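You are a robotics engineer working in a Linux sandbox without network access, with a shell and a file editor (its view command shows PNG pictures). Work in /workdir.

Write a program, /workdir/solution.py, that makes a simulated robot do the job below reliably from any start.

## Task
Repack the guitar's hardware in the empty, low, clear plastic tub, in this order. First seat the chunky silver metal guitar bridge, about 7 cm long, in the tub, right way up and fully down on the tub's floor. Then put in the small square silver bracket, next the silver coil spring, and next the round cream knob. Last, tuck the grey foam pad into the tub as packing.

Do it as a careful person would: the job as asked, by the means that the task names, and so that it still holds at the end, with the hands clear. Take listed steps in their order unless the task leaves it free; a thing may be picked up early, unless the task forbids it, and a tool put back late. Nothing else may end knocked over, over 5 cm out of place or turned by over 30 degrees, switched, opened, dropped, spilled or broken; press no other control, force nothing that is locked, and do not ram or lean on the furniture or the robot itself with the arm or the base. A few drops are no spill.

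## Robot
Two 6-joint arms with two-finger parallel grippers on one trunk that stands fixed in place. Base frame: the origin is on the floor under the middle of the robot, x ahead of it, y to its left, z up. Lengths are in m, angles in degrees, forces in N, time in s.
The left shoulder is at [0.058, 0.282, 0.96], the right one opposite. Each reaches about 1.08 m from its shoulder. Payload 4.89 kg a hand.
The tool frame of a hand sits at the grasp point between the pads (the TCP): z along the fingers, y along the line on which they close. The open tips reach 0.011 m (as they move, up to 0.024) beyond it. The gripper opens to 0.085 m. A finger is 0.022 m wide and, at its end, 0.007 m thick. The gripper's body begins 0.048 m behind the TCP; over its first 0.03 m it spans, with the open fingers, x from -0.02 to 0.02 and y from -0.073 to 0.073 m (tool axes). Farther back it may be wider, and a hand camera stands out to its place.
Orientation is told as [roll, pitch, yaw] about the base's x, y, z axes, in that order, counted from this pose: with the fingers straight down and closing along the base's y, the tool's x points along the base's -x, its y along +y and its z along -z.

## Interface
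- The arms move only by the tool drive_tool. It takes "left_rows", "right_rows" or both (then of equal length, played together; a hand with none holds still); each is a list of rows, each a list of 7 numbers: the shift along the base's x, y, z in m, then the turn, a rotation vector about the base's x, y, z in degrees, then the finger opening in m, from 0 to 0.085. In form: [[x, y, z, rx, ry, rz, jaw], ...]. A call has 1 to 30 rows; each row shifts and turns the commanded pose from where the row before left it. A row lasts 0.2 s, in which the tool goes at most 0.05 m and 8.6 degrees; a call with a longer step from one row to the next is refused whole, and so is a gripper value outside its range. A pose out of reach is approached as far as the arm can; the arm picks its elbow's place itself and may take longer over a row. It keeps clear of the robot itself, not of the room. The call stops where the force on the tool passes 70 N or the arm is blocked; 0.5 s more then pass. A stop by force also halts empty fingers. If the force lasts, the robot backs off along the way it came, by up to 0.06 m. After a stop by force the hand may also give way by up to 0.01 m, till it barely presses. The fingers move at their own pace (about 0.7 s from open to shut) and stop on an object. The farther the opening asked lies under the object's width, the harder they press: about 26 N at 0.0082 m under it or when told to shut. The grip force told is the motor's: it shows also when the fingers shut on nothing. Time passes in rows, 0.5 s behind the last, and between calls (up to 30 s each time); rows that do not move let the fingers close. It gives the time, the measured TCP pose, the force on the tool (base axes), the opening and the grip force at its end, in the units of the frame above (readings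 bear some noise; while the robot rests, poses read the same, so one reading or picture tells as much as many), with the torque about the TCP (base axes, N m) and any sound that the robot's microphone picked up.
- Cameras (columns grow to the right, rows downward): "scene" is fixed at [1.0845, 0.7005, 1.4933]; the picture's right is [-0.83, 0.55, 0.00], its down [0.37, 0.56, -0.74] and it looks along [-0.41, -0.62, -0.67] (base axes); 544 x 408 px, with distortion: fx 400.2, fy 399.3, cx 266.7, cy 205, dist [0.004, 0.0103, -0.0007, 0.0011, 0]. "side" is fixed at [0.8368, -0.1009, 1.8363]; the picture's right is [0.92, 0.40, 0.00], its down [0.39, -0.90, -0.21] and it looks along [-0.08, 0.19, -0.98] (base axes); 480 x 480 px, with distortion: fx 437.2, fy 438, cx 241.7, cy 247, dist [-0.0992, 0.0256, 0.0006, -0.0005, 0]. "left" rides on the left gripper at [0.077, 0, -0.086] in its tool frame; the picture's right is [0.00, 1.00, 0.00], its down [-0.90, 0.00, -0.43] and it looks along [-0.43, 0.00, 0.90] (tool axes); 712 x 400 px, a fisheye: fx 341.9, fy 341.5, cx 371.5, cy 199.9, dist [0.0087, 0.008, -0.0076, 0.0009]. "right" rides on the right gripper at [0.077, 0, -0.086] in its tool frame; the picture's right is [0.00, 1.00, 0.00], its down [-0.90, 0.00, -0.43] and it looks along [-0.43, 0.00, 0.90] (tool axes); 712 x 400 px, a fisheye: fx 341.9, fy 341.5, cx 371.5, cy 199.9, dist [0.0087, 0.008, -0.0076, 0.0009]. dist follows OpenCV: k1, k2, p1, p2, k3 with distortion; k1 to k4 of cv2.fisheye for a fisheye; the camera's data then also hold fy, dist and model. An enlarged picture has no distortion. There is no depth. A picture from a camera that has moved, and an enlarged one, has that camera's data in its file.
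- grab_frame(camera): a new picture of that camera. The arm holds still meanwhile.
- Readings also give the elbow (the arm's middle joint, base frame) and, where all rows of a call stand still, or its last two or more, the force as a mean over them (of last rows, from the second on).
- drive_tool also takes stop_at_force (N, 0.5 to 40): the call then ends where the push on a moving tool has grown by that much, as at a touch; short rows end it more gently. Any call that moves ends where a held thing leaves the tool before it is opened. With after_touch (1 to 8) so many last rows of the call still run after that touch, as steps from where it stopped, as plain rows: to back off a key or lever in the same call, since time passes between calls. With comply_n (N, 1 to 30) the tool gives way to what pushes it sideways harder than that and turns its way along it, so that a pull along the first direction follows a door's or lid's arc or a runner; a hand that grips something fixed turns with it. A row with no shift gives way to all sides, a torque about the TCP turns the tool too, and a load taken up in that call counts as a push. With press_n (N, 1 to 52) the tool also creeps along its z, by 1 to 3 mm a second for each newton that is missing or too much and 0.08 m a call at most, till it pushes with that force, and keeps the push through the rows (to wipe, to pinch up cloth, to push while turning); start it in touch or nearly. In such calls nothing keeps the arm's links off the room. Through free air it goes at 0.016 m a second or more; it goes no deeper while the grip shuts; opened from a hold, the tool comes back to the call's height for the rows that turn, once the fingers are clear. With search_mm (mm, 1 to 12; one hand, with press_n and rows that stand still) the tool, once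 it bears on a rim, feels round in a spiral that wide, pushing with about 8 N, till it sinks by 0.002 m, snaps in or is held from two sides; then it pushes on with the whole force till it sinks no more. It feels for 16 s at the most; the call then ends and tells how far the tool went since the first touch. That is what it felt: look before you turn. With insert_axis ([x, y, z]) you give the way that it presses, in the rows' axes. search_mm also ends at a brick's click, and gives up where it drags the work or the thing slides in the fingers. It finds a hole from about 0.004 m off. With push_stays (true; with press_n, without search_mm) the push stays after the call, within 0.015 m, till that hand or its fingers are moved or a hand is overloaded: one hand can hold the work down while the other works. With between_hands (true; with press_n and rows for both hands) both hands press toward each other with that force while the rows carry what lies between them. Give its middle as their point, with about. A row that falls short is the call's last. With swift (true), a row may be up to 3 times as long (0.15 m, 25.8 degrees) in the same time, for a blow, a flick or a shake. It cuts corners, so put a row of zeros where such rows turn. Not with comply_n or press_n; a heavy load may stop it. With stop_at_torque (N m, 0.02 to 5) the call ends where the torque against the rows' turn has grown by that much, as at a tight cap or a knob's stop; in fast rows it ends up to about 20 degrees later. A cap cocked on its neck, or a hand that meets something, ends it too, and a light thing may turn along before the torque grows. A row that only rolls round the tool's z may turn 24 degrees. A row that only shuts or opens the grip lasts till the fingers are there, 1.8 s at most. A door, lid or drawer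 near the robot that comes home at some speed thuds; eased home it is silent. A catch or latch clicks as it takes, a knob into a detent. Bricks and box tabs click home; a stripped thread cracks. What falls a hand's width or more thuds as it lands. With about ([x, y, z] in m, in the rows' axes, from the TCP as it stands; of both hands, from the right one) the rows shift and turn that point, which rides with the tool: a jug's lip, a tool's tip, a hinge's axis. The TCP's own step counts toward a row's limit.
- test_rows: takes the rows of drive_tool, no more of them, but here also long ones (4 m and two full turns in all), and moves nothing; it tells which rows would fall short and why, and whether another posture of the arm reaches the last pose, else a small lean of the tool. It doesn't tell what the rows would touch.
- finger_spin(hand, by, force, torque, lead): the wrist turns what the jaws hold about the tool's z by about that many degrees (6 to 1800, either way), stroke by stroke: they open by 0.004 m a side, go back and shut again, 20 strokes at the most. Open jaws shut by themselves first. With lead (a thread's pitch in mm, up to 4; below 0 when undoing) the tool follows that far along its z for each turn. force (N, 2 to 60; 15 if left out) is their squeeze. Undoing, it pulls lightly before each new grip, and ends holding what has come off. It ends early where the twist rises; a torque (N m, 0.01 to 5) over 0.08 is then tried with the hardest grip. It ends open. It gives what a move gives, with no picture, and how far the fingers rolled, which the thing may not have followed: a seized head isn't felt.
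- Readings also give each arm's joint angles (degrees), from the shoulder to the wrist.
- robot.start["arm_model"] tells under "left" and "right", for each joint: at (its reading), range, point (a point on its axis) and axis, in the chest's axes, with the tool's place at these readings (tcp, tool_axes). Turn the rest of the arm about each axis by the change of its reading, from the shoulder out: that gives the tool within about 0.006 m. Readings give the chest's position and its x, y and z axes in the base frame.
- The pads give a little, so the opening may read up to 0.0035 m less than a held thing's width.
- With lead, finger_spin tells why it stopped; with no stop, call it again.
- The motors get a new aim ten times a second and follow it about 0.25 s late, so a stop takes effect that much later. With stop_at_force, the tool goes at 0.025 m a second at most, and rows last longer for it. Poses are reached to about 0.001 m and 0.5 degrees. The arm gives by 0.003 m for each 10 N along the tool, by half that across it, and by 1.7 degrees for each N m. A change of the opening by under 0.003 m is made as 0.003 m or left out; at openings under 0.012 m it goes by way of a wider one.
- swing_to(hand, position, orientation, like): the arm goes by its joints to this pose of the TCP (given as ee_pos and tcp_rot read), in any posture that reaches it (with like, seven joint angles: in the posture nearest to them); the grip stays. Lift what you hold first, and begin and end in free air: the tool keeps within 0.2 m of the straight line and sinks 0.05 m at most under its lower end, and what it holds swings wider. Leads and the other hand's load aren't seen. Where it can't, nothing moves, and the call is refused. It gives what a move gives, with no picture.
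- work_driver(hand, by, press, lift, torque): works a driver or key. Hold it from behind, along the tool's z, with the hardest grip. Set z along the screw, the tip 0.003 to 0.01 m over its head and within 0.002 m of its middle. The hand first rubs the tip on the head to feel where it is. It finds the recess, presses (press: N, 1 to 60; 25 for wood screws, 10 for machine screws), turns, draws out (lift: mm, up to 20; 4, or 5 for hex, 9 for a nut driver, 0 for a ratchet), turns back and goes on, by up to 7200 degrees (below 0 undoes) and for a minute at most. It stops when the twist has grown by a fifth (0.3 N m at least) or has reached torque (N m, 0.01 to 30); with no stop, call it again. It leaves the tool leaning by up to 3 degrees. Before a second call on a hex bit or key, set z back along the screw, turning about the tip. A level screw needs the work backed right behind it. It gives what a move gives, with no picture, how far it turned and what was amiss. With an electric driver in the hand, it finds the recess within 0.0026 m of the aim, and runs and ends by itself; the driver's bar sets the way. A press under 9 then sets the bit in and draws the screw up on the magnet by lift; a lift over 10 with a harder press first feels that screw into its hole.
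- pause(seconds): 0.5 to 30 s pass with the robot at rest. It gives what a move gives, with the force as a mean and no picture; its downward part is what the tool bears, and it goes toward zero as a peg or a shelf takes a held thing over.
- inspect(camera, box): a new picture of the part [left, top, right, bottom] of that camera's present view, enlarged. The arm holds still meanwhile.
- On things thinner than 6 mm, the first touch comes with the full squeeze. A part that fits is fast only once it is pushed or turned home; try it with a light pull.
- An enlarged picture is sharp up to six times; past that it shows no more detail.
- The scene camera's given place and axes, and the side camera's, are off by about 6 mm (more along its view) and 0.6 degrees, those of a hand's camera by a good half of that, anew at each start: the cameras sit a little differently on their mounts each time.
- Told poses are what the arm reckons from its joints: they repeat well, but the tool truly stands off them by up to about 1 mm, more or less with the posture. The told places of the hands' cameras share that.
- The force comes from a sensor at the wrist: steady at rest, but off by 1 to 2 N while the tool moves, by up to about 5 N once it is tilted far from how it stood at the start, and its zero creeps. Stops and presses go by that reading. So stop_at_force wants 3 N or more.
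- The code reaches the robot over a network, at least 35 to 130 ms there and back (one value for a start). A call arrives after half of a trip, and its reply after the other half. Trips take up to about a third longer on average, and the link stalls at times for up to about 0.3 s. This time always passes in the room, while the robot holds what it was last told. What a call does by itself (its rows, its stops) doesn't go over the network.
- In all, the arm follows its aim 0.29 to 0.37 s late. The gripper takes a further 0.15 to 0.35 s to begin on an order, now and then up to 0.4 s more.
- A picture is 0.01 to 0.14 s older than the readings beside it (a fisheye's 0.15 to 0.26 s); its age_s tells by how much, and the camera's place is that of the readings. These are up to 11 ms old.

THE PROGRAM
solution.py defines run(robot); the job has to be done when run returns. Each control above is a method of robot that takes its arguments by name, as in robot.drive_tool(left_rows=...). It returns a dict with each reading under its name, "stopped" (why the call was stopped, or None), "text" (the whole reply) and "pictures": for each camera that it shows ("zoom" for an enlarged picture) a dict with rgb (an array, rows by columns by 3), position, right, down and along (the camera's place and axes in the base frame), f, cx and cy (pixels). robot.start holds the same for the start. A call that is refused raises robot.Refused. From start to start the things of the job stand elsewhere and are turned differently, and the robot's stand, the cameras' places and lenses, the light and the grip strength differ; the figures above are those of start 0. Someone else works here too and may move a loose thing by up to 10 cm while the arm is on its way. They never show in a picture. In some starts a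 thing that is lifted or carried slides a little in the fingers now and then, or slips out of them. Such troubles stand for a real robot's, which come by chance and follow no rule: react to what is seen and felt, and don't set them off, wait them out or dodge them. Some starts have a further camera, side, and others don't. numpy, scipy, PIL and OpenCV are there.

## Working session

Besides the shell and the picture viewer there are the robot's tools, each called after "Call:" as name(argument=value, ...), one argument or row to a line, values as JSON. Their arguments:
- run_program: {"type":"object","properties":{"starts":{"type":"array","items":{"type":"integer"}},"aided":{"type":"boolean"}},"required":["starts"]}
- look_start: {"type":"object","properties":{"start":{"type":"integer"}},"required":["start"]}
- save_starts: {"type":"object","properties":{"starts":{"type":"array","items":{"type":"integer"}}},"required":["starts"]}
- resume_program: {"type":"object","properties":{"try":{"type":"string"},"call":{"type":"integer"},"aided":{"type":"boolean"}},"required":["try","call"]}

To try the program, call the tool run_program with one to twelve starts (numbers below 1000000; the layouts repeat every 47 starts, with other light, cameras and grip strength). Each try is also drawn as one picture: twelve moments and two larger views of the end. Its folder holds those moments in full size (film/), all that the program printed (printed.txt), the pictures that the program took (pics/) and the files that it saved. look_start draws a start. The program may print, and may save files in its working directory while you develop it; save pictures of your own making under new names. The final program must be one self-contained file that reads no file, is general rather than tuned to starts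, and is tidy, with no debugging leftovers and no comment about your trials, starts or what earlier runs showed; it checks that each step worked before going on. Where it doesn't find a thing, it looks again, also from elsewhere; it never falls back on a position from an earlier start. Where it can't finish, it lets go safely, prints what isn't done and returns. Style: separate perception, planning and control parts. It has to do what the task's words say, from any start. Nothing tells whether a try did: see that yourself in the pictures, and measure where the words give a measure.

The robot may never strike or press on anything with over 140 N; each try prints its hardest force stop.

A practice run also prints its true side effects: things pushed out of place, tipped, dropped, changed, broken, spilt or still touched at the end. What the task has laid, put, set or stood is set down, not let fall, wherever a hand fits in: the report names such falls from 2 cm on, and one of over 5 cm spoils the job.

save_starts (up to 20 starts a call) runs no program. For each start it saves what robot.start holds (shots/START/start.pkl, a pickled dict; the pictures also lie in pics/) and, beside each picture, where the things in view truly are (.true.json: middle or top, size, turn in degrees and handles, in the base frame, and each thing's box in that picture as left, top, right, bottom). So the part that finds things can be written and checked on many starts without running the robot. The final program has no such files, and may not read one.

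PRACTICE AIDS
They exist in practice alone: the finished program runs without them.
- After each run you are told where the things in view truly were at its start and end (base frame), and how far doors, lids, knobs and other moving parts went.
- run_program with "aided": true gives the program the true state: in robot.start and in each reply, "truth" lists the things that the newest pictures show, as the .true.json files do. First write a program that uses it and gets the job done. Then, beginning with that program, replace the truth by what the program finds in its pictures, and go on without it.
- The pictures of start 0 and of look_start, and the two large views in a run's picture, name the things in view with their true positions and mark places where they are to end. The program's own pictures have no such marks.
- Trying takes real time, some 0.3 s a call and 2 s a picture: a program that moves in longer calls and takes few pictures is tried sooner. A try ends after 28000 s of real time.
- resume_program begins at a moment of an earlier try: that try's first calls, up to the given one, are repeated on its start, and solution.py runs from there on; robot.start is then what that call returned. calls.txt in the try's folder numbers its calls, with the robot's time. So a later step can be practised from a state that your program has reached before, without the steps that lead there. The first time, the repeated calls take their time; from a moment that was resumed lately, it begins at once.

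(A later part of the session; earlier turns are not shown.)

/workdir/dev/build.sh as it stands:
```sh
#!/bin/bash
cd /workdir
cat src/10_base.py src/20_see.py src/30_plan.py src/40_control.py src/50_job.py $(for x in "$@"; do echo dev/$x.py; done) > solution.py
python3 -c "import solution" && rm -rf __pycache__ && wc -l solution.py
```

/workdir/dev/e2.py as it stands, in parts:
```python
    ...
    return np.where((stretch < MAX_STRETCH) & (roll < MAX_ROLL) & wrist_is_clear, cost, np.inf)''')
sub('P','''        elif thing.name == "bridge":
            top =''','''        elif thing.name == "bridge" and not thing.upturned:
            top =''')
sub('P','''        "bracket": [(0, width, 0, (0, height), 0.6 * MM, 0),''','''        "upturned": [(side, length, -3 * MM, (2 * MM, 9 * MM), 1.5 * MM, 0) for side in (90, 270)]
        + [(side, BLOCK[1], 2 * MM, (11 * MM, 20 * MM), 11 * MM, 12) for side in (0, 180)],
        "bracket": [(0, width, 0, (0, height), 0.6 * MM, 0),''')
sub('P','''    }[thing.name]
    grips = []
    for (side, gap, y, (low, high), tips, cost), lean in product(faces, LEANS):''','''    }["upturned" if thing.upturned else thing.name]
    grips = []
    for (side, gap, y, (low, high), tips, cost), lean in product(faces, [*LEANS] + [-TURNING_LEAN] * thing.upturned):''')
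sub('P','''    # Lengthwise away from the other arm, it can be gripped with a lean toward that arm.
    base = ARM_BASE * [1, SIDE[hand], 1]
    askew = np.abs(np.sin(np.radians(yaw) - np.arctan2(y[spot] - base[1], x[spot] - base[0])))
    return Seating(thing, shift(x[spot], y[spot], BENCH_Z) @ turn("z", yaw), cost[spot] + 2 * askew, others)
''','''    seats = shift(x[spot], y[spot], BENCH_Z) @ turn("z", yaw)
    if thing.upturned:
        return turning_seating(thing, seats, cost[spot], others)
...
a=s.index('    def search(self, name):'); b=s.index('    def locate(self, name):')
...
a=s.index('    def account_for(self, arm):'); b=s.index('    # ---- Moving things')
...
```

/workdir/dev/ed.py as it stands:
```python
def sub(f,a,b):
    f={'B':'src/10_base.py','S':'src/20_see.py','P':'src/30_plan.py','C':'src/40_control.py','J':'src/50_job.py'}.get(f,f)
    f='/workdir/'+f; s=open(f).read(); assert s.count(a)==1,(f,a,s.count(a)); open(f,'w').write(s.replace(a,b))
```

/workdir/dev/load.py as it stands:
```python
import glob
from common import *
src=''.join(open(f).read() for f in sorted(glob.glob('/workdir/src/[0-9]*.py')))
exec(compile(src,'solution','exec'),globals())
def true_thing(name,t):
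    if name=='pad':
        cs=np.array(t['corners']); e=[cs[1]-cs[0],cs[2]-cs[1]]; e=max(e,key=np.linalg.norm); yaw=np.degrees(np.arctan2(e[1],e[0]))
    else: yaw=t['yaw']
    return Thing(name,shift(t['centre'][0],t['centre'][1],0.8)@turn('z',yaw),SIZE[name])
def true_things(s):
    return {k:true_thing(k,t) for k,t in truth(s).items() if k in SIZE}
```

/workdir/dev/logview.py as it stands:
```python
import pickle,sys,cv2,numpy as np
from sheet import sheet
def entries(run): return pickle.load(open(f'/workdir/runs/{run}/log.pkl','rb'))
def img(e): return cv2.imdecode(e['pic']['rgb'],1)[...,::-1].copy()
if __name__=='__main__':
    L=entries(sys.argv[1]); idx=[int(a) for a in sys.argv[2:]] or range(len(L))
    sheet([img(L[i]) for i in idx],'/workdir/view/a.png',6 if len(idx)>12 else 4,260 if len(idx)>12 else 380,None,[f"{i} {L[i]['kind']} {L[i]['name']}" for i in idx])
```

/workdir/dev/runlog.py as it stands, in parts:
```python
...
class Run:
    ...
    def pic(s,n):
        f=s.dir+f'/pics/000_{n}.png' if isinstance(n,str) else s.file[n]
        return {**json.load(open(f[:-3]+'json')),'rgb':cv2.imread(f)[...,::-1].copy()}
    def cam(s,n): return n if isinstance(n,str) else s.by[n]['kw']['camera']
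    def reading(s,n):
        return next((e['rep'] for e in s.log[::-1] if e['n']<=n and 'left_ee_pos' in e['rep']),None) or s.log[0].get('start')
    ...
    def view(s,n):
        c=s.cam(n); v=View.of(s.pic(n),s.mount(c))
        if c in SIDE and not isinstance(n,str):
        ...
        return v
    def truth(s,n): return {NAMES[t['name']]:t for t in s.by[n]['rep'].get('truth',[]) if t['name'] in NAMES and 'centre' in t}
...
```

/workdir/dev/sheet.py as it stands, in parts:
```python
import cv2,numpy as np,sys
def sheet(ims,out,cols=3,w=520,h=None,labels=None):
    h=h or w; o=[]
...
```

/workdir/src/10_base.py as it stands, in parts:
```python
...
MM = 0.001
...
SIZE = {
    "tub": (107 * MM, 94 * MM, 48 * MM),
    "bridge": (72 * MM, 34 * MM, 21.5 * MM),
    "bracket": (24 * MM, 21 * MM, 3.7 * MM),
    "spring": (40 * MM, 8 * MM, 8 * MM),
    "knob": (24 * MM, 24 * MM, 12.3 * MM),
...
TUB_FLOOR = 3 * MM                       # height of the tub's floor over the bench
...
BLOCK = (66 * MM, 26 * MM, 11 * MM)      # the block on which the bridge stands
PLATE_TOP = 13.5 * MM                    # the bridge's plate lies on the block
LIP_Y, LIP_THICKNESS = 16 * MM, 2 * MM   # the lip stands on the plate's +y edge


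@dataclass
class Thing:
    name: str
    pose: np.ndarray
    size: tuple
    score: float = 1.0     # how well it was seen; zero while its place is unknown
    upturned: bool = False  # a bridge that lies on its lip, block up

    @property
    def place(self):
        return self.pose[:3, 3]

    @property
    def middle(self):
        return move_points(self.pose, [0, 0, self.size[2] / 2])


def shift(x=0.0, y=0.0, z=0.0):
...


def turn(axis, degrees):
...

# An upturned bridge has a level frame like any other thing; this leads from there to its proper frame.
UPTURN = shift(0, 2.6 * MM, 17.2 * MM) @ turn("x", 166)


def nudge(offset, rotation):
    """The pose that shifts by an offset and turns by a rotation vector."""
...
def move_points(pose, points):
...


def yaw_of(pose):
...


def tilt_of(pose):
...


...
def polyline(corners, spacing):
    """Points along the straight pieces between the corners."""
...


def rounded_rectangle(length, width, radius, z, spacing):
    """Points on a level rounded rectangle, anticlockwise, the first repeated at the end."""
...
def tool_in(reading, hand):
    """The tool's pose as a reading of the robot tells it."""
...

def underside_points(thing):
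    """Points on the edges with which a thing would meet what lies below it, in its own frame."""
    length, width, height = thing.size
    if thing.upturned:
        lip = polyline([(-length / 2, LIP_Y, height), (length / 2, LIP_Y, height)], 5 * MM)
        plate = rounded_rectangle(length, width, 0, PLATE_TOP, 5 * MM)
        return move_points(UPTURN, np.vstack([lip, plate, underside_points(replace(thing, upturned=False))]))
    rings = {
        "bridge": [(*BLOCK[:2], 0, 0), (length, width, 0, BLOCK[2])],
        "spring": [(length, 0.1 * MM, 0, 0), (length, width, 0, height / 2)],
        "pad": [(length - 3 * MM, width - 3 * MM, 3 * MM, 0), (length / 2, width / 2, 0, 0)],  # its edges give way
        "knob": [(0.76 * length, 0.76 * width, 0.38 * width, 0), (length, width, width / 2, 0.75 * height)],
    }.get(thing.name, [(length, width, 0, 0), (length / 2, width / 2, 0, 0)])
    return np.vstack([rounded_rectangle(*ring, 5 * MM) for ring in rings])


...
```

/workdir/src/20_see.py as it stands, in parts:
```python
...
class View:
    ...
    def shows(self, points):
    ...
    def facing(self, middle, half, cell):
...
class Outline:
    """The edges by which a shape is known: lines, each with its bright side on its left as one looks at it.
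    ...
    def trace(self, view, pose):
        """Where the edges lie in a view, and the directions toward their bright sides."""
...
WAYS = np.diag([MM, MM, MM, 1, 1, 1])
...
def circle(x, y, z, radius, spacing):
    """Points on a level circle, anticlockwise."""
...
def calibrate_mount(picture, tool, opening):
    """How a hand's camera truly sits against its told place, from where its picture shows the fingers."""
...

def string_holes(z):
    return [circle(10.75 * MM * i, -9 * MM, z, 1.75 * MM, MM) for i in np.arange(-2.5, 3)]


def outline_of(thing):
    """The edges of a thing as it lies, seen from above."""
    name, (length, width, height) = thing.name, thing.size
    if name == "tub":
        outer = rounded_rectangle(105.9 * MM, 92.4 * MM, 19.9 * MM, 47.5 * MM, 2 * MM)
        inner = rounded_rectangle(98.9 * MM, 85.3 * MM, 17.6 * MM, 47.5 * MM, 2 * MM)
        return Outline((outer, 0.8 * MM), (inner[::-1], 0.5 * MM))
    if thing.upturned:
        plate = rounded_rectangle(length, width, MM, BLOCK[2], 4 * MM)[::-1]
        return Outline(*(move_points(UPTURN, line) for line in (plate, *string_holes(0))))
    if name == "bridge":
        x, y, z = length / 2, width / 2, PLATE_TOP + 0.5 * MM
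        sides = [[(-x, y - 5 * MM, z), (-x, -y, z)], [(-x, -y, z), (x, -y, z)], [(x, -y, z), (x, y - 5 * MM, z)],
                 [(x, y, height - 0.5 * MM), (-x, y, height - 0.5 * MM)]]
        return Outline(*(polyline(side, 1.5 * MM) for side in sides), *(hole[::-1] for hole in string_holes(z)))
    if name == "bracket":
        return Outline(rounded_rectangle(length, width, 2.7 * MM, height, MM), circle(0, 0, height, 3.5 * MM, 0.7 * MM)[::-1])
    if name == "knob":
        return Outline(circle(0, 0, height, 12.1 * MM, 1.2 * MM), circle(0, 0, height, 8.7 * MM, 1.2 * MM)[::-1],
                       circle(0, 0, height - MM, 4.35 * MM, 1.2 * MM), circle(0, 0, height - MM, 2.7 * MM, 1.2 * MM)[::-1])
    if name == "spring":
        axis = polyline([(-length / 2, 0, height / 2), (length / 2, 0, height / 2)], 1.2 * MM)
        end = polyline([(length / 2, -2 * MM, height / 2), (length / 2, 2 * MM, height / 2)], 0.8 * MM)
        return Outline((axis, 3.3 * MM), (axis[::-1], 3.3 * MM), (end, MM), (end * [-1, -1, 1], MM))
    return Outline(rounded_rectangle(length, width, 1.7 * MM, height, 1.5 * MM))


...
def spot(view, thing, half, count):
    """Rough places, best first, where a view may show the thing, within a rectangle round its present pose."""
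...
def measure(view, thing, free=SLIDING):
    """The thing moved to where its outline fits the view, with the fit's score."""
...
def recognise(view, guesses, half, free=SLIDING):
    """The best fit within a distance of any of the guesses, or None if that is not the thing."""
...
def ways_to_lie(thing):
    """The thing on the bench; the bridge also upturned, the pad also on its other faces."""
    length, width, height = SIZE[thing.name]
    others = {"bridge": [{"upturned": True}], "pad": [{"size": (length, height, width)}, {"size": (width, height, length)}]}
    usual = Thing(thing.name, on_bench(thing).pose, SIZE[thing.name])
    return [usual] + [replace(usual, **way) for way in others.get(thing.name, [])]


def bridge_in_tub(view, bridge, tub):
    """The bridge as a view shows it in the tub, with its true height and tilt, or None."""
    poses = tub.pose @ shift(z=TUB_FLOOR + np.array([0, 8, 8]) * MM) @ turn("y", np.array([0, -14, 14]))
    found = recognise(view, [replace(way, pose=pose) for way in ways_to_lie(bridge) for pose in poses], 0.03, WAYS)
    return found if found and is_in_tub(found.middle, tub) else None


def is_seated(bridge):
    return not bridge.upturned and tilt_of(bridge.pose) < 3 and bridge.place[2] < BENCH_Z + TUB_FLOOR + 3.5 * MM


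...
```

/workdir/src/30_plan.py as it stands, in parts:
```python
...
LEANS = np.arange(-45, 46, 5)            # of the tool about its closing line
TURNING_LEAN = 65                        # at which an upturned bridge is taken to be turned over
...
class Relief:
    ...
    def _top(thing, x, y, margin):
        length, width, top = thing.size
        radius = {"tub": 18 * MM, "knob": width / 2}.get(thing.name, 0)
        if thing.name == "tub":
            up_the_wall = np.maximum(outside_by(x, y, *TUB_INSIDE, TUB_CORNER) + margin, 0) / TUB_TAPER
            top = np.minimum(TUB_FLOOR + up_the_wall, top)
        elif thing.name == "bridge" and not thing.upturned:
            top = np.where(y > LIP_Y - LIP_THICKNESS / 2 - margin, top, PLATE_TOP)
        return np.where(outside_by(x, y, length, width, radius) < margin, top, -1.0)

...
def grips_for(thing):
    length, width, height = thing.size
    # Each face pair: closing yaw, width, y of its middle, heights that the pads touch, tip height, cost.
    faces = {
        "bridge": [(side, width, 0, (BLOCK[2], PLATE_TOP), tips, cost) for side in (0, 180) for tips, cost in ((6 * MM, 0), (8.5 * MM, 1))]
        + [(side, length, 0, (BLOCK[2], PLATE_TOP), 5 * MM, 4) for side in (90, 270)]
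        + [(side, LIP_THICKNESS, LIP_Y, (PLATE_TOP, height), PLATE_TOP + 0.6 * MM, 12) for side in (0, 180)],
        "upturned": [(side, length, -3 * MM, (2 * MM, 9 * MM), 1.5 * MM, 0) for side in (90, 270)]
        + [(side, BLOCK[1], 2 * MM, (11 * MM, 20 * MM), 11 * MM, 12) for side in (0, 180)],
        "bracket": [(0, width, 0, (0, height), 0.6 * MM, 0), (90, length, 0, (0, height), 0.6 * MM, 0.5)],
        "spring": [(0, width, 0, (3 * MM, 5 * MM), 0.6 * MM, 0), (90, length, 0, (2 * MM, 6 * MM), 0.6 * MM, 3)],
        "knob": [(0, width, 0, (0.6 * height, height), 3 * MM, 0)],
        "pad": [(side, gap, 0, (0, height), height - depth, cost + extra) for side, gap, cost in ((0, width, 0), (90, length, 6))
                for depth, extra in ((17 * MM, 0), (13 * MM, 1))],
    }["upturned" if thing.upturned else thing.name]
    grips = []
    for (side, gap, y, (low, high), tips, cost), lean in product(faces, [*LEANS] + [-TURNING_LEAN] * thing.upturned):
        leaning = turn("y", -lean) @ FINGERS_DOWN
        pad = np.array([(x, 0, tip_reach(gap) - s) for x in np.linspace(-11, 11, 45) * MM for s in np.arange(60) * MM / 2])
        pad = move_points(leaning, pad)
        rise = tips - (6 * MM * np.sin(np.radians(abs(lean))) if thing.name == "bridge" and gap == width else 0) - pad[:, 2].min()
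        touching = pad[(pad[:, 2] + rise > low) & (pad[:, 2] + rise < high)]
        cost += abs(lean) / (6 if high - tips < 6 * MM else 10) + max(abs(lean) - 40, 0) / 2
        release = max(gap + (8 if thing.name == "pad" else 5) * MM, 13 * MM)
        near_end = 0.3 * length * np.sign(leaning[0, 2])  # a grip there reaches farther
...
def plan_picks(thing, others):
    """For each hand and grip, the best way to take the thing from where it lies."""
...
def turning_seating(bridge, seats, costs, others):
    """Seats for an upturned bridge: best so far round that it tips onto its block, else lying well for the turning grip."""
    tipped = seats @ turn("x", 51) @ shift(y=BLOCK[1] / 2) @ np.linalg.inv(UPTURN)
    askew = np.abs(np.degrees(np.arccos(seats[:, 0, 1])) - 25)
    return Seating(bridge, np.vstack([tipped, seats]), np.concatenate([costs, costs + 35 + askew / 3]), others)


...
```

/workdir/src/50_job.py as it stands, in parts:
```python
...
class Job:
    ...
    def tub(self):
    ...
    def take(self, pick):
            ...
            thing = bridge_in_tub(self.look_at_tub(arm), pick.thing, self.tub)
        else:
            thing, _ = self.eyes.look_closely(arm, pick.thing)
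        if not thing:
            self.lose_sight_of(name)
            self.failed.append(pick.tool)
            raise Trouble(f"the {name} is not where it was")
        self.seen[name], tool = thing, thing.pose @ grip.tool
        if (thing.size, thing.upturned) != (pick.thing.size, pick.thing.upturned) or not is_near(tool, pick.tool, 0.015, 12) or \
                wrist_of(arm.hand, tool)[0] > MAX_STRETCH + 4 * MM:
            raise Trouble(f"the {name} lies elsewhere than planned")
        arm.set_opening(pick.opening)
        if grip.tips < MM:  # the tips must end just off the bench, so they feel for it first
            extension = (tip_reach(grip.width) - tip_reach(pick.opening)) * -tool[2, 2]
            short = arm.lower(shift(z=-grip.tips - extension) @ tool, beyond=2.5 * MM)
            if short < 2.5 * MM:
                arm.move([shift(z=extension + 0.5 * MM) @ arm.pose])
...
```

```bash
cd /workdir/dev; awk '/^pack/{f=1} f' ../runs/015_start69/trace.txt | grep -v "inspect\|grab" | cut -c1-170 | head -90
```

```text
pack(bridge)
relay(right)
take(Pick(right bridge[922.3   6.7 800. ] y170 t0.0 s0.99 [err [-3.7  0.7  3.8] yaw -0.4 @14] w72 lean25 c4))
      #15 t71 l 12r d[-24 170 -80] j85 -> [ 500.3  420.1 1020. ] w85.3 g0.1 f[-0.5, -0.5, -0.1]  
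      #16 t76 r 23r d[ 398  259 -219] j85 -> [922.    9.  879.7] w85.3 g0.1 f[-1.0, 1.6, -0.7]  
  look_closely -> (bridge[926.4   4.9 800. ] y170 t0.0 s0.81 [err [ 0.4 -1.1  3.8] yaw -0.0 @17], .)
      #18 t79 r 4r d[ 5 -2  0] j85 -> [926.7   6.9 879.9] w85.3 g0.0 f[-0.7, 0.4, 0.0]  
      #19 t83 r 16r d[  0   0 -59] j85 F4 -> [926.9   6.9 820.9] w85.3 g0.2 f[0.8, 0.5, 0.8]  
  lower -> 0.0004
      #20 t85 r 3r d[0 0 0] j60 -> [926.9   6.9 821.2] w71.3 g27.8 f[0.3, 0.5, 1.4]  
  close_on -> True
      #21 t87 r 8r d[ 0  0 56] j60 -> [926.7   7.3 876.7] w71.3 g27.4 f[-0.5, 0.3, -2.3]  
set_down(right, Drop(at [840. -75. 800.] y-135 fall0 c54), 0.0080)
      #22 t90 r 14r d[-88 -81   0] j60 -> [838.1 -74.4 876.9] w60.1 g0.0 f[0.1, 1.3, 0.6] stopped in row 13 (right hand): the held thing left the tool; the commanded pose
      #23 t91 r 2r d[0 0 0] j60 -> [838.1 -74.3 876.9] w60.1 g0.1 f[0.4, 1.1, 0.9]  
bridge: the bridge slipped out
      #24 t93 r 4r d[ 0  0 11] j60 -> [838.1 -74.3 888.2] w60.5 g0.1 f[0.8, 1.9, -0.2]  
account_for(right)
      #25 t95 r 3r d[0 0 0] j85 -> [838.1 -74.3 888.2] w85.3 g0.1 f[1.1, 1.7, -0.3]  
  look_closely -> (bridge[845.2 -83.6 800. ] y-158 t0.0 s0.80 [err [ 0.2 -0.6  3.8] yaw -0.0 @26], .)
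pack(bridge)
relay(right)
take(Pick(right bridge[845.2 -83.6 800. ] y-158 t0.0 s0.80 [err [ 0.2 -0.6  3.8] yaw -0.0 @27] w72 lean5 c1))
      #28 t100 r 11r d[  6  -6 -10] j85 -> [844.6 -80.2 877.7] w85.3 g0.0 f[0.4, 0.4, 0.4]  
  look_closely -> (bridge[845.5 -84.1 800. ] y-158 t0.0 s0.78 [err [ 0.5 -1.1  3.8] yaw -0.0 @29], .)
      #30 t106 r 16r d[  0   0 -59] j85 F4 -> [844.6 -80.1 818.3] w85.3 g0.0 f[0.6, 1.5, -0.4]  
  lower -> 0.0000
      #31 t108 r 3r d[0 0 0] j60 -> [844.5 -80.  818.5] w71.3 g27.6 f[0.2, 1.7, 0.4]  
  close_on -> True
      #32 t110 r 8r d[ 0  0 56] j60 -> [844.3 -80.4 874.2] w71.3 g27.9 f[0.0, -0.5, -2.4]  
set_down(right, Drop(at [840.  45. 800.] y-60 fall0 c47), 0.0080)
      #33 t115 r 20r d[ -8 124   0] j60 -> [837.   42.7 873.9] w71.3 g27.9 f[0.7, 0.1, -2.1]  
      #34 t119 r 18r d[  0   0 -58] j60 F8 -> [837.3  42.2 818.7] w71.3 g27.5 f[0.9, -0.2, 2.6]  
  lower -> 0.0004
      #35 t122 r 3r d[0 0 0] j77 -> [837.3  42.2 818.7] w77.5 g0.1 f[0.7, 0.3, 0.4]  
      #36 t124 r 9r d[ 0  0 62] j77 -> [837.   42.7 878.8] w77.5 g0.1 f[0.2, 0.0, -0.6]  
      #37 t126 r 3r d[0 0 0] j60 -> [837.   42.7 878.8] w60.5 g0.0 f[0.3, -0.1, -0.9]  
  close_on -> False
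  let_go -> True
      #38 t128 r 4r d[0 0 7] j60 -> [836.9  42.7 886. ] w60.5 g0.0 f[0.3, -0.2, -1.1]  
account_for(right)
      #39 t130 r 3r d[0 0 0] j85 -> [836.9  42.7 886.1] w85.3 g0.0 f[0.3, 0.2, -1.2]  
  look_closely -> (bridge[840.2  43.9 800. ] y-60 t0.0 s0.81 [err [ 0.2 -0.1  3.8] yaw -0.1 @40], .)
pack(bridge)
relay(left)
take(Pick(left bridge[840.2  43.9 800. ] y-60 t0.0 s0.81 [err [ 0.2 -0.1  3.8] yaw -0.1 @41] w72 lean65 c20))
      #42 t138 r 25r d[-337 -463  134] j85 -> [ 500.8 -418.9 1019.9] w85.3 g0.1 f[0.0, 0.4, -1.0]  
      #43 t145 l 30r d[ 304 -347 -127] j85 -> [803.5  72.9 893.8] w85.3 g0.0 f[1.3, 2.9, 5.2]  
      #44 t147 l 6r d[ 29 -33 -12] j85 -> [832.4  40.1 881.4] w85.3 g0.0 f[1.6, 3.2, 5.1]  
  look_closely -> (bridge[841.9  42.2 800. ] y-60 t0.0 s0.82 [err [ 1.9 -1.8  3.8] yaw -0.3 @45], .)
      #46 t150 l 4r d[ 2 -2  0] j85 -> [835.6  38.  881.5] w85.3 g0.1 f[1.4, 3.9, 4.9]  
      #47 t154 l 17r d[ -1   0 -63] j85 F4 -> [834.1  38.1 818. ] w85.3 g0.0 f[1.2, 2.6, 5.6]  
  lower -> -0.0002
      #48 t156 l 3r d[0 0 0] j60 -> [834.1  38.  818. ] w70.7 g28.1 f[1.8, 2.5, 6.1]  
  close_on -> True
      #49 t158 l 8r d[ 0  0 56] j60 -> [834.4  38.  873.7] w70.7 g27.7 f[1.2, 3.1, 2.8]  
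set_down(left, Drop(at [846. 178. 820.] y75 fall0 c13), 0.0080)
      #50 t165 l 28r d[ -8 146   2] j60 -> [827.3 182.4 876.1] w70.7 g27.6 f[0.3, 0.8, 0.3]  
      #51 t166 l 4r d[-1  1  0] j60 -> [826.9 183.7 875.5] w70.7 g27.7 f[0.4, 0.9, 0.3]  
      #52 t171 l 18r d[  0   0 -58] j60 F8 -> [826.  183.9 820.8] w70.7 g27.9 f[-0.1, 1.0, 7.5]  
  lower -> 0.0011
      #53 t173 l 3r d[0 0 0] j77 -> [826.  183.9 820.8] w77.5 g0.1 f[0.3, 1.1, 1.8]  
      #54 t176 l 9r d[ 0  0 63] j77 -> [826.3 183.8 881.4] w77.5 g0.0 f[0.2, 1.4, 1.2]  
      #55 t178 l 3r d[0 0 0] j60 -> [826.4 183.8 881.4] w60.5 g0.1 f[-0.1, 1.3, 1.4]  
  close_on -> False
  let_go -> True
      #56 t179 l 4r d[0 0 5] j60 -> [826.1 183.7 886.1] w60.5 g0.0 f[0.5, 1.3, 0.9]  
account_for(left)
      #57 t181 l 3r d[0 0 0] j85 -> [826.1 183.7 886. ] w85.3 g0.0 f[0.4, 1.5, 1.2]  
  look_closely -> (bridge[831.5 182.6 800. ] y75 t0.0 s0.85 [err [ 0.5 -0.4 -0.2] yaw 0.4 @58], .)
pack(bridge)
take(Pick(left bridge[831.5 182.6 800. ] y75 t0.0 s0.85 [err [ 0.5 -0.4 -0.2] yaw 0.4 @58] w34 lean20 c2))
      #59 t190 l 19r d[ 4 -7 -6] j85 -> [831.2 177.2 881.2] w85.3 g0.0 f[0.0, 1.0, 2.2]  
  look_closely -> (bridge[830.4 181.7 800. ] y75 t0.0 s0.97 [err [-0.6 -1.3 -0.2] yaw 0.1 @60], .)
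      #61 t193 l 3r d[0 0 0] j48 -> [831.2 177.1 880.3] w48.4 g0.0 f[0.2, 0.6, 2.1]  
      #62 t195 l 4r d[-2 -2  0] j48 -> [828.8 175.3 880.1] w48.4 g0.0 f[0.5, 1.4, 1.6]  
      #63 t198 l 15r d[  0   0 -50] j48 F4 -> [828.5 175.5 830.3] w48.4 g0.0 f[-0.2, 0.8, 2.4]  
  lower -> 0.0006
      #64 t200 l 3r d[0 0 0] j22 -> [828.5 175.5 830.5] w34.1 g27.7 f[0.1, 0.9, 3.2]  
  close_on -> True
      #65 t203 l 8r d[ 0  0 55] j22 -> [828.1 175.6 885.4] w34.1 g28.1 f[0.2, 0.7, 0.5]  
put_in(left, Drop(at [978.  74. 803.] y-20 fall0 c3))
      #66 t205 l 19r d[144 -99   0] j22 -> [885.2 136.2 890. ] w22.3 g0.0 f[-0.6, 0.2, 1.7] stopped in row 7 (left hand): the held thing left the tool; the commanded pose
      #67 t206 l 2r d[0 0 0] j22 -> [885.3 136.3 890.1] w22.3 g0.1 f[-0.5, 0.5, 1.3]  
bridge: the bridge slipped out
account_for(left)
      #68 t208 l 3r d[0 0 0] j85 -> [885.3 136.3 890.1] w85.3 g0.0 f[-0.5, 0.6, 1.5]  
  look_closely -> (None, None)
pack(bridge)
search(bridge)
```

```bash
cd /workdir/dev; cat > t2.py <<'E'
from runlog import *
ims=[];lab=[]
R=Run('015_start69'); R.mount=lambda h: np.eye(4)
ns=[n for n in R.file if n>67]; print(ns, R.truth(ns[3]).get('bridge'))
t=R.truth(ns[3])['bridge']
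for n in ns:
    v=R.view(n)
    if not v.shows(np.array([t['centre']]))[0]: continue
    c=v.facing(np.array(t['centre']),0.06,0.0004)
    ims.append(np.clip(c.rgb,0,255).astype(np.uint8)[...,::-1].copy()); lab.append(f'#{n} {R.cam(n)}')
sheet(ims[:16],'/workdir/view/a.png',4,300,None,lab[:16])
E
python3 t2.py
```

```text
[69, 70, 71, 73, 74, 75, 77, 78, 79, 80, 81, 82, 83, 84, 86, 87, 89, 90, 91, 93, 94, 95, 96, 99, 100, 101, 102, 104, 105, 106, 107] {'name': 'guitar bridge', 'centre': [0.851, 0.166, 0.816], 'size': [0.072, 0.034, 0.022], 'yaw': 87.0, 'tilt': 69, 'foot_top_z': [0.795, 0.836]}
```

View /workdir/view/a.png

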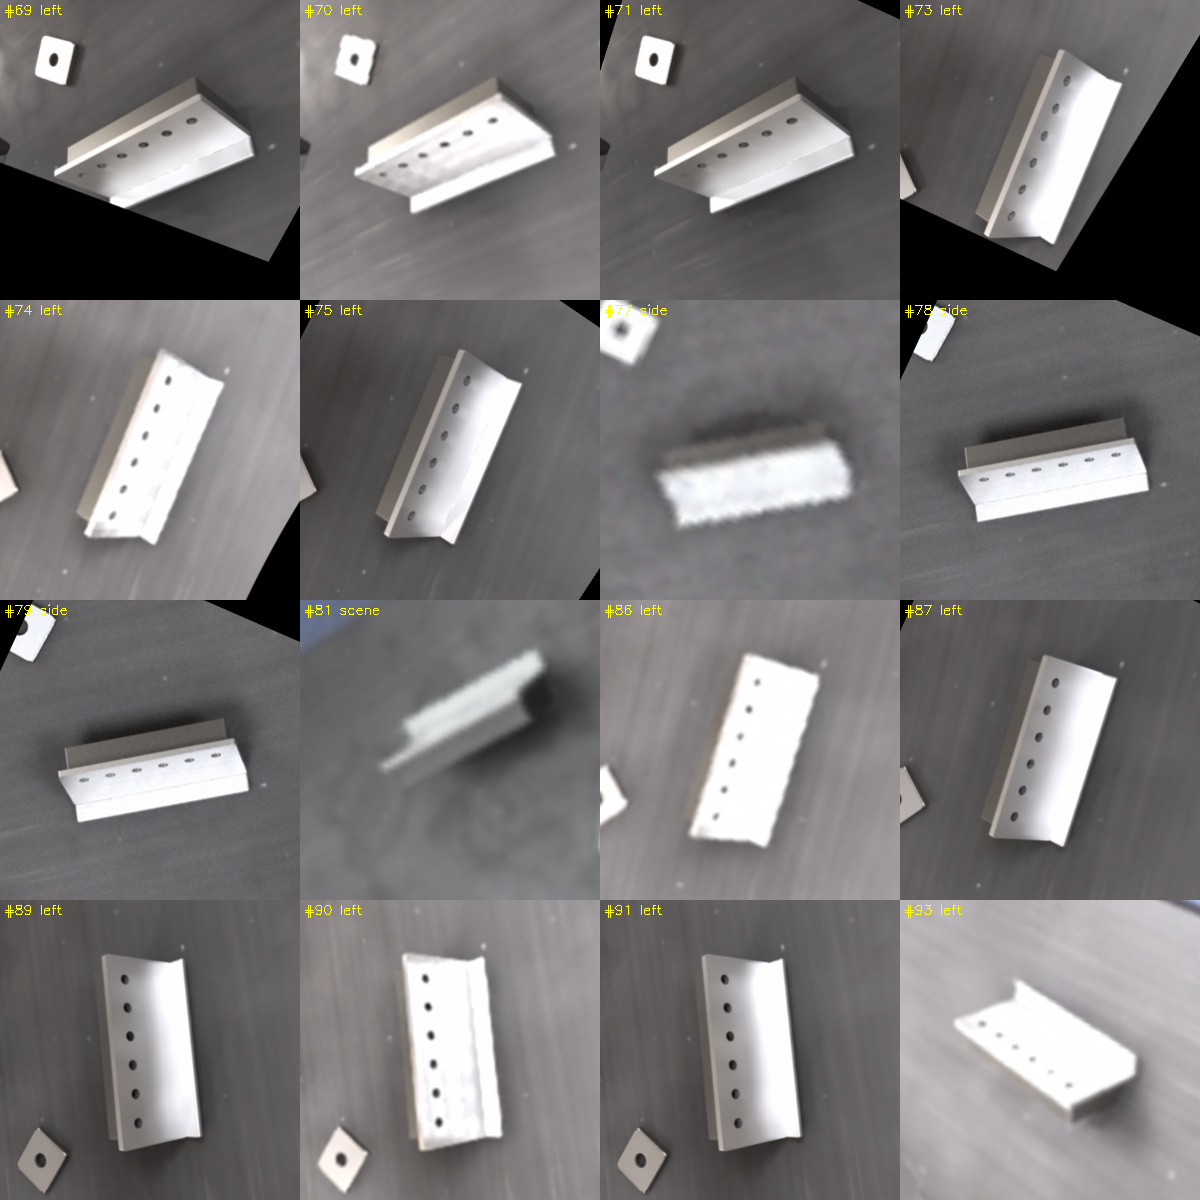

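```bash
cd /workdir/dev; cat > e3.py <<'E'
from ed import sub
sub('B','''    upturned: bool = False  # a bridge that lies on its lip, block up
''','''    roll: int = 0          # of a toppled bridge, about its length; its pose is level all the same
''')
sub('B','''# An upturned bridge has a level frame like any other thing; this leads from there to its proper frame.
UPTURN = shift(0, 2.6 * MM, 17.2 * MM) @ turn("x", 166)


''','')
sub('B','''LIP_Y, LIP_THICKNESS = 16 * MM, 2 * MM   # the lip stands on the plate's +y edge
''','''LIP_Y, LIP_THICKNESS = 16 * MM, 2 * MM   # the lip stands on the plate's +y edge
UPTURNED, ON_ITS_SIDE = 166, 69          # the rolls at which a toppled bridge comes to rest
''')
sub('B','''def underside_points(thing):''','''def bridge_points():
    length, width, height = SIZE["bridge"]
    rings = [(*BLOCK[:2], 0, 0), (length, width, 0, BLOCK[2]), (length, width, 0, PLATE_TOP)]
    lip = polyline([(-length / 2, LIP_Y, height), (length / 2, LIP_Y, height)], 5 * MM)
    return np.vstack([rounded_rectangle(*ring, 5 * MM) for ring in rings] + [lip])


def rolled(roll):
    """The bridge's pose when it is rolled about its length and touches the ground under the origin."""
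    pose = turn("x", roll) @ shift(z=-SIZE["bridge"][2] / 2)
    return shift(z=-move_points(pose, bridge_points())[:, 2].min()) @ pose


def underside_points(thing):''')
sub('B','''    if thing.upturned:
        lip = polyline([(-length / 2, LIP_Y, height), (length / 2, LIP_Y, height)], 5 * MM)
        plate = rounded_rectangle(length, width, 0, PLATE_TOP, 5 * MM)
        return move_points(UPTURN, np.vstack([lip, plate, underside_points(replace(thing, upturned=False))]))
    rings = {
        "bridge": [(*BLOCK[:2], 0, 0), (length, width, 0, BLOCK[2])],
''','''    if thing.name == "bridge":
        return move_points(rolled(thing.roll), bridge_points())
    rings = {
''')
s=open('/workdir/src/20_see.py').read()
a=s.index('def string_holes'); b=s.index('def outline_of')
s=s[:a]+'''def bridge_outline(roll):
    """The bridge's plate and its string holes, from the side that faces up."""
    x, y, z, top = SIZE["bridge"][0] / 2, SIZE["bridge"][1] / 2, PLATE_TOP + 0.5 * MM, SIZE["bridge"][2] - 0.5 * MM
    holes = [circle(10.75 * MM * i, -9 * MM, 0, 1.75 * MM, MM) for i in np.arange(-2.5, 3)]
    if roll == UPTURNED:
        lines = [rounded_rectangle(2 * x, 2 * y, MM, BLOCK[2], 4 * MM)[::-1], *holes]
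    else:
        sides = [[(-x, y - 5 * MM, z), (-x, -y, z), (x, -y, z), (x, y - 5 * MM, z)], [(x, y, top), (-x, y, top)]]
        lines = [polyline(side, 1.5 * MM) for side in sides] + [hole[::-1] + [0, 0, z] for hole in holes]
    return Outline(*(move_points(rolled(roll), line) for line in lines))


'''+s[b:]
a=s.index('    if thing.upturned:'); b=s.index('    if name == "bracket":')
s=s[:a]+'''    if name == "bridge":
        return bridge_outline(thing.roll)
'''+s[b:]
open('/workdir/src/20_see.py','w').write(s)
sub('S','''the bridge also upturned, the pad''','''the bridge also toppled, the pad''')
sub('S','''    others = {"bridge": [{"upturned": True}], "pad": [{"size": (length, height, width)}, {"size": (width, height, length)}]}
''','''    others = {"bridge": [{"roll": roll} for roll in (UPTURNED, ON_ITS_SIDE, -ON_ITS_SIDE)],
              "pad": [{"size": (length, height, width)}, {"size": (width, height, length)}]}
''')
sub('S','''    poses = tub.pose @ shift(z=TUB_FLOOR + np.array([0, 8, 8]) * MM) @ turn("y", np.array([0, -14, 14]))
    found = recognise(view, [replace(way, pose=pose) for way in ways_to_lie(bridge) for pose in poses], 0.03, WAYS)
''','''    guesses = [replace(way, pose=tub.pose @ shift(z=TUB_FLOOR)) for way in ways_to_lie(bridge)]
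    guesses += [replace(guesses[0], pose=guesses[0].pose @ shift(z=8 * MM) @ turn("y", pitch)) for pitch in (-14, 14)]
    found = recognise(view, guesses, 0.03, WAYS)
''')
sub('S','return not bridge.upturned and','return not bridge.roll and')
sub('P','and not thing.upturned:','and not thing.roll:')
sub('P','''        "upturned": [(side, length, -3 * MM, (2 * MM, 9 * MM), 1.5 * MM, 0) for side in (90, 270)]
        + [(side, BLOCK[1], 2 * MM, (11 * MM, 20 * MM), 11 * MM, 12) for side in (0, 180)],
''','')
sub('P','''    }["upturned" if thing.upturned else thing.name]
    grips = []
    for (side, gap, y, (low, high), tips, cost), lean in product(faces, [*LEANS] + [-TURNING_LEAN] * thing.upturned):''','''    }[thing.name]
    leans = list(LEANS)
    if thing.roll == UPTURNED:
        faces = [(side, length, -3 * MM, (2 * MM, 9 * MM), 1.5 * MM, 0) for side in (90, 270)]
        faces += [(side, BLOCK[1], 2 * MM, (11 * MM, 20 * MM), 11 * MM, 12) for side in (0, 180)]
        leans.append(-TURNING_LEAN)
    elif thing.roll:  # best with the camera on the side of the plate
        faces = [(side, length, 0, (10 * MM, 30 * MM), 10 * MM, 5 * (side * thing.roll < 0)) for side in (90, -90)]
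        faces += [(side, PLATE_TOP, np.sign(thing.roll) * 7 * MM, (18 * MM, 28 * MM), 18 * MM, 12) for side in (0, 180)]
    grips = []
    for (side, gap, y, (low, high), tips, cost), lean in product(faces, leans):''')
sub('P','''    """Seats for an upturned bridge: best so far round that it tips onto its block, else lying well for the turning grip."""
    tipped = seats @ turn("x", 51) @ shift(y=BLOCK[1] / 2) @ np.linalg.inv(UPTURN)
''','''    """Seats for a toppled bridge: best so far round that it tips onto its block, else lying well for the turning grip."""
    tipped = seats @ rolled(np.clip(bridge.roll / 3, -51, 51)) @ np.linalg.inv(rolled(bridge.roll))
''')
sub('P','''    if thing.upturned:
        return turning''','''    if thing.roll:
        return turning''')
sub('J','(thing.size, thing.upturned) != (pick.thing.size, pick.thing.upturned)','(thing.size, thing.roll) != (pick.thing.size, pick.thing.roll)')
sub('J','if thing.upturned:','if thing.roll:')
E
python3 e3.py; grep -n upturned ../src/*.py; cat > t8.py <<'E'
from runlog import *
import time
R=Run('015_start69'); R.mount=lambda h: np.eye(4)
t=R.truth(73)['bridge']
for n in (69,70,73,74,77,78,81,86,87,89,93):
    v=R.view(n); g=Thing('bridge',shift(*t['centre'][:2],0.8),SIZE['bridge']); t0=time.time()
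    o=f'#{n} {R.cam(n):5}'
    for w in ways_to_lie(g):
        f=max((measure(v,h) for h in spot(v,w,0.025,3)),key=lambda f:f.score)
        o+=f" | {w.roll} {f.score:.2f} e{np.round((f.place-t['centre'])[:2]*1e3).astype(int)} y{(yaw_of(f.pose)-t['yaw']+180)%360-180:.0f}"
    print(o,'%.1fs'%(time.time()-t0))
for roll in (69,-69):
    b=Thing('bridge',shift(0.8,0.1,0.8),SIZE['bridge'],roll=roll)
    for p in sorted(plan_picks(b,[]),key=lambda p:p.cost)[:1]: print(roll,'camera side',p.tool[:3,0],'plate normal',rolled(roll)[:3,2],'block mid',move_points(rolled(roll),[0,-np.sign(roll)*-0.010,0.00675])*1e3)
E
python3 t8.py
```

```text
../src/30_plan.py:15:TURNING_LEAN = 65                        # at which an upturned bridge is taken to be turned over
#69 left  | 0 0.45 e[-1 -4] y-179 | 166 0.29 e[-1 -2] y-180 | 69 0.31 e[-7 -6] y-179 | -69 0.45 e[7 7] y180 1.9s
#70 left  | 0 0.48 e[-1 -4] y-179 | 166 0.20 e[0 3] y1 | 69 0.28 e[-25 -22] y1 | -69 0.50 e[-1 -1] y2 1.9s
#73 left  | 0 0.43 e[ 1 -1] y-179 | 166 0.36 e[1 0] y-179 | 69 0.32 e[-5  1] y-179 | -69 0.39 e[1 0] y1 1.9s
#74 left  | 0 0.37 e[ 0 -1] y-179 | 166 0.36 e[0 0] y-179 | 69 0.42 e[8 4] y0 | -69 0.29 e[0 0] y1 1.7s
#77 side  | 0 0.56 e[-10   0] y2 | 166 0.37 e[-10   1] y-179 | 69 0.38 e[-16  -1] y-180 | -69 0.53 e[-8  0] y3 0.6s
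#78 side  | 0 0.31 e[-10   0] y0 | 166 0.34 e[-17   2] y-180 | 69 0.53 e[-1  2] y-179 | -69 0.86 e[-7  0] y0 1.6s
#81 scene | 0 0.28 e[-12   3] y-0 | 166 0.24 e[-9 -1] y6 | 69 0.40 e[-17  20] y-1 | -69 0.43 e[-4  4] y-1 0.7s
#86 left  | 0 0.37 e[-4  0] y1 | 166 0.36 e[ 1 -1] y1 | 69 0.43 e[12 -2] y1 | -69 0.39 e[ 0 -1] y1 1.6s
#87 left  | 0 0.40 e[-2  0] y1 | 166 0.30 e[-5  1] y-178 | 69 0.42 e[-4  1] y-179 | -69 0.55 e[2 1] y1 1.7s
#89 left  | 0 0.46 e[-1  0] y-179 | 166 0.26 e[-1  1] y-176 | 69 0.41 e[-3  1] y-179 | -69 0.42 e[2 0] y1 1.7s
#93 left  | 0 0.22 e[ -1 -16] y5 | 166 0.29 e[ 3 -6] y1 | 69 0.29 e[ 10 -12] y177 | -69 0.43 e[ 2 -2] y-1 1.7s
69 camera side [-0. -1.  0.] plate normal [ 0.   -0.93  0.36] block mid [ 0.    7.32 23.89]
-69 camera side [-0.  1.  0.] plate normal [0.   0.93 0.36] block mid [ 0.   -7.32 23.89]
```

```bash
cd /workdir/dev; grep -n "def draw" -A8 vw.py | head -14; cat > t9.py <<'E'
from runlog import *
R=Run('015_start69'); r=R.reading(4)
ms={h:calibrate_mount(R.pic(n),tool_in(r,h),0.085) for h,n in (('left',6),('right',7))}; print([ (n,R.cam(n)) for n in list(R.file)[:5]], ms['left'][:3,3])
R.mount=lambda h: ms.get(h,np.eye(4))
t=R.truth(73)['bridge']; ims=[]
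for n in (71,75,87,89):
    v=R.view(n); g=Thing('bridge',shift(*t['centre'][:2],0.8)@turn('z',t['yaw']+1),SIZE['bridge'],roll=-69)
    f=measure(v,g); f2=measure(v,f,WAYS); print(n,round(f.score,2),round(f2.score,2),(f2.place-t['centre'])*1e3,tilt_of(f2.pose@rolled(-69)))
    c=v.facing(np.array(t['centre']),0.05,0.00017); im=np.clip(c.rgb,0,255).astype(np.uint8)[...,::-1].copy()
    for p in outline_of(f).trace(c,f.pose)[0]: cv2.circle(im,tuple(np.rint(p).astype(int)),1,(0,0,255),-1)
    ims.append(im)
sheet(ims,'/workdir/view/a.png',2,560,None,list('abcd'))
E
python3 t9.py
```

```text
23:def draw(v,o,T,k=2,pad=20,gamma=0.7,reach=1.5,box=None):
24-    u,n=o.trace(v,T); off,cl=o.probe(v,T,reach); H,W=v.rgb.shape[:2]
25-    if box is None: box=[int(np.clip(a,0,m)) for a,m in zip((u[:,0].min()-pad,u[:,1].min()-pad,u[:,0].max()+pad,u[:,1].max()+pad),(W-2,H-2,W,H))]
26-    im=(255*(v.rgb[...,::-1]/255.)**gamma*(0.6+0.4*v.clear[...,None])).astype(np.uint8)[box[1]:max(box[3],box[1]+2),box[0]:max(box[2],box[0]+2)]
27-    if k>20: k=k/max(im.shape[:2])
28-    im=cv2.resize(im,None,fx=k,fy=k,interpolation=cv2.INTER_CUBIC)
29-    for a,f,c in zip((u-box[:2]+.5)*k-.5,off,cl): cv2.circle(im,(int(a[0]*16),int(a[1]*16)),12,(0,255,0) if c>.5 and abs(f)<reach else (0,0,255),-1,cv2.LINE_AA,4)
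30-    return im
[(4, 'side'), (5, 'scene'), (6, 'left'), (7, 'right'), (8, 'side')] [-0. -0.  0.]
71 0.63 0.62 [ -1.26  -3.68 -10.44] 66.45954687780453
75 0.66 0.64 [  0.01   0.26 -14.78] 64.20053608916649
87 0.72 0.68 [ -0.9    0.21 -13.98] 64.20623458469967
89 0.72 0.71 [ -0.37   0.51 -14.94] 64.49144837662028
```

View /workdir/view/a.png

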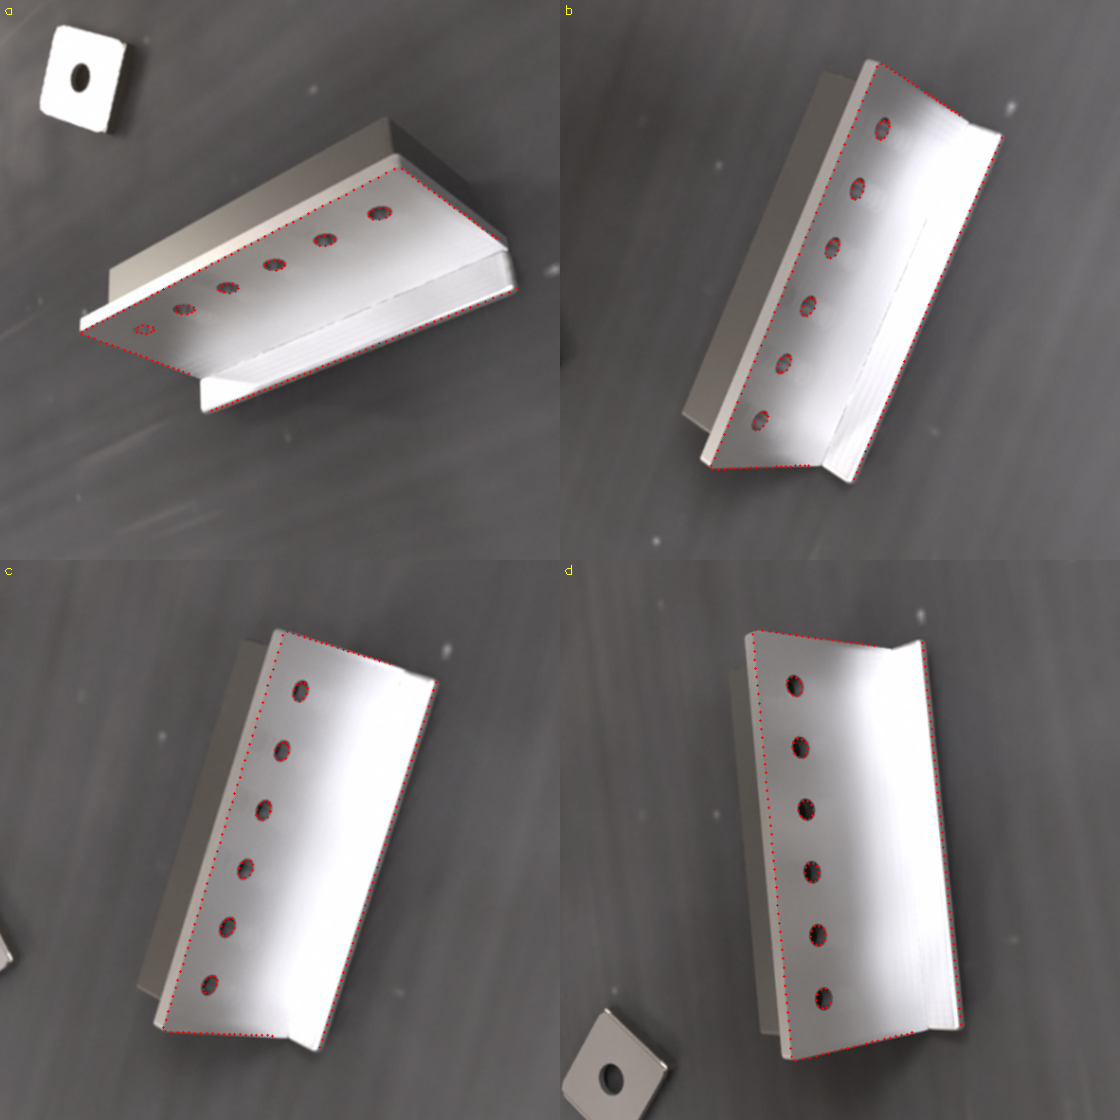

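```bash
cd /workdir/dev; python3 - <<'E'
from ed import sub
sub('S','''    else:
        sides = [[(-x, y - 5 * MM, z), (-x, -y, z), (x, -y, z), (x, y - 5 * MM, z)], [(x, y, top), (-x, y, top)]]
''','''    else:  # on its side, the upper edge that stands out is that of the plate's underside
        edge, lip = BLOCK[2] if roll < 0 else z, BLOCK[2] if roll > 0 else top
        sides = [[(-x, y - 5 * MM, z), (-x, -y, z)], [(-x, -y, edge), (x, -y, edge)],
                 [(x, -y, z), (x, y - 5 * MM, z)], [(x, y, lip), (-x, y, lip)]]
''')
E
python3 - <<'E'
s=open('/workdir/dev/t8.py').read()
s=s.replace("R.mount=lambda h: np.eye(4)","r=R.reading(4); ms={h:calibrate_mount(R.pic(n),tool_in(r,h),0.085) for h,n in (('left',6),('right',7))}; R.mount=lambda h: ms.get(h,np.eye(4))")
open('/workdir/dev/t8.py','w').write(s[:s.index('for roll in (69')])
E
python3 t8.py
```

```text
#69 left  | 0 0.35 e[-1  2] y-178 | 166 0.29 e[ 0 -3] y-179 | 69 0.37 e[14  3] y1 | -69 0.84 e[ 0 -1] y1 1.8s
#70 left  | 0 0.37 e[-1 -4] y-179 | 166 0.17 e[2 3] y-2 | 69 0.24 e[5 3] y-175 | -69 0.80 e[ 0 -2] y1 1.7s
#73 left  | 0 0.27 e[ 0 -3] y-179 | 166 0.25 e[-7  1] y-179 | 69 0.42 e[1 0] y-179 | -69 0.88 e[1 0] y1 1.8s
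#74 left  | 0 0.27 e[0 1] y-179 | 166 0.23 e[0 0] y-179 | 69 0.42 e[7 0] y0 | -69 0.88 e[0 0] y1 1.7s
#77 side  | 0 0.56 e[-10   0] y2 | 166 0.37 e[-10   1] y-179 | 69 0.37 e[-16  -1] y180 | -69 0.65 e[-9  0] y1 0.6s
#78 side  | 0 0.31 e[-10   0] y0 | 166 0.34 e[-17   2] y-180 | 69 0.26 e[-17   1] y0 | -69 0.92 e[-7  0] y0 1.7s
#81 scene | 0 0.28 e[-12   3] y-0 | 166 0.24 e[-9 -1] y6 | 69 0.38 e[-14  23] y180 | -69 0.55 e[-6 20] y0 0.8s
#86 left  | 0 0.43 e[-4  0] y1 | 166 0.26 e[16  0] y0 | 69 0.36 e[ 10 -14] y1 | -69 0.85 e[0 0] y1 1.6s
#87 left  | 0 0.67 e[-3  0] y0 | 166 0.37 e[-6  1] y-179 | 69 0.54 e[10 -1] y1 | -69 0.95 e[0 0] y1 1.8s
#89 left  | 0 0.28 e[-2 -1] y-179 | 166 0.32 e[-4  0] y-180 | 69 0.33 e[-5 -1] y-179 | -69 0.94 e[1 0] y0 1.8s
#93 left  | 0 0.25 e[ -3 -11] y4 | 166 0.27 e[ 17 -10] y0 | 69 0.37 e[2 1] y-180 | -69 0.71 e[1 2] y0 1.8s
```

```bash
cd /workdir/dev; ./build.sh spy resume; sed -n 81,85p ../runs/015_start69/calls.txt
```

```text
1596 solution.py
81 202.8 s drive_tool
82 204.9 s drive_tool
83 206.1 s drive_tool
84 208.5 s drive_tool
85 208.6 s inspect
```

Call:
resume_program(
  try="015_start69",
  call=83,
  aided=true,
)

```text
start 69: the program ran to its end; ended at 519 s after 154 calls; force stops 0; side effects: none; picture: runs/016_start69/film.png
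truly, at the start (base frame, m): guitar bridge middle [0.846, -0.076, 0.811], turned 131.0 degrees; clear hardware tub top [0.967, 0.017, 0.803], turned -2.0 degrees; jack bracket middle [0.921, 0.208, 0.802], turned 47.0 degrees; clear hardware tub middle [0.967, 0.017, 0.824], turned -6.0 degrees; tremolo spring middle [0.828, 0.409, 0.804], turned -147.0 degrees; control knob middle [0.825, 0.351, 0.806], turned -151.0 degrees; grey foam cleaning pad middle [0.98, 0.14, 0.814]
truly, at the end (base frame, m): guitar bridge middle [0.976, 0.049, 0.815], turned -20.0 degrees; clear hardware tub top [0.977, 0.049, 0.803], turned -15.0 degrees; jack bracket middle [0.976, 0.073, 0.806], turned -19.0 degrees; clear hardware tub middle [0.977, 0.049, 0.824], turned -19.0 degrees; tremolo spring middle [0.965, 0.063, 0.821], turned 161.0 degrees; control knob middle [1.003, 0.033, 0.823], turned -170.0 degrees; grey foam cleaning pad middle [0.962, 0.043, 0.834]
truly, parts that move: third tuning peg turns from 0 (shut) to 360 (open) degrees: 0 at the start, 0 to 0 on the way, 0 at the end; third string post turns from 0 (shut) to 360 (open) degrees: 0 at the start, 0 to 0 on the way, 0 at the end; second tuning peg turns from 0 (shut) to 360 (open) degrees: 0 at the start, 0 to 0 on the way, 0 at the end; first tuning peg turns from 0 (shut) to 360 (open) degrees: 0 at the start, 0 to 0 on the way, 0 at the end; second string post turns from 0 (shut) to 360 (open) degrees: 0 at the start, 0 to 0 on the way, 0 at the end; first string post turns from 0 (shut) to 360 (open) degrees: 0 at the start, 0 to 0 on the way, 0 at the end; sixth tuning peg turns from 0 (shut) to 360 (open) degrees: -0 at the start, -0 to -0 on the way, -0 at the end; fifth tuning peg turns from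 0 (shut) to 360 (open) degrees: -0 at the start, -0 to -0 on the way, -0 at the end
bracket: bracket slipped out | All five things are in tub. real 846 sim 518
```

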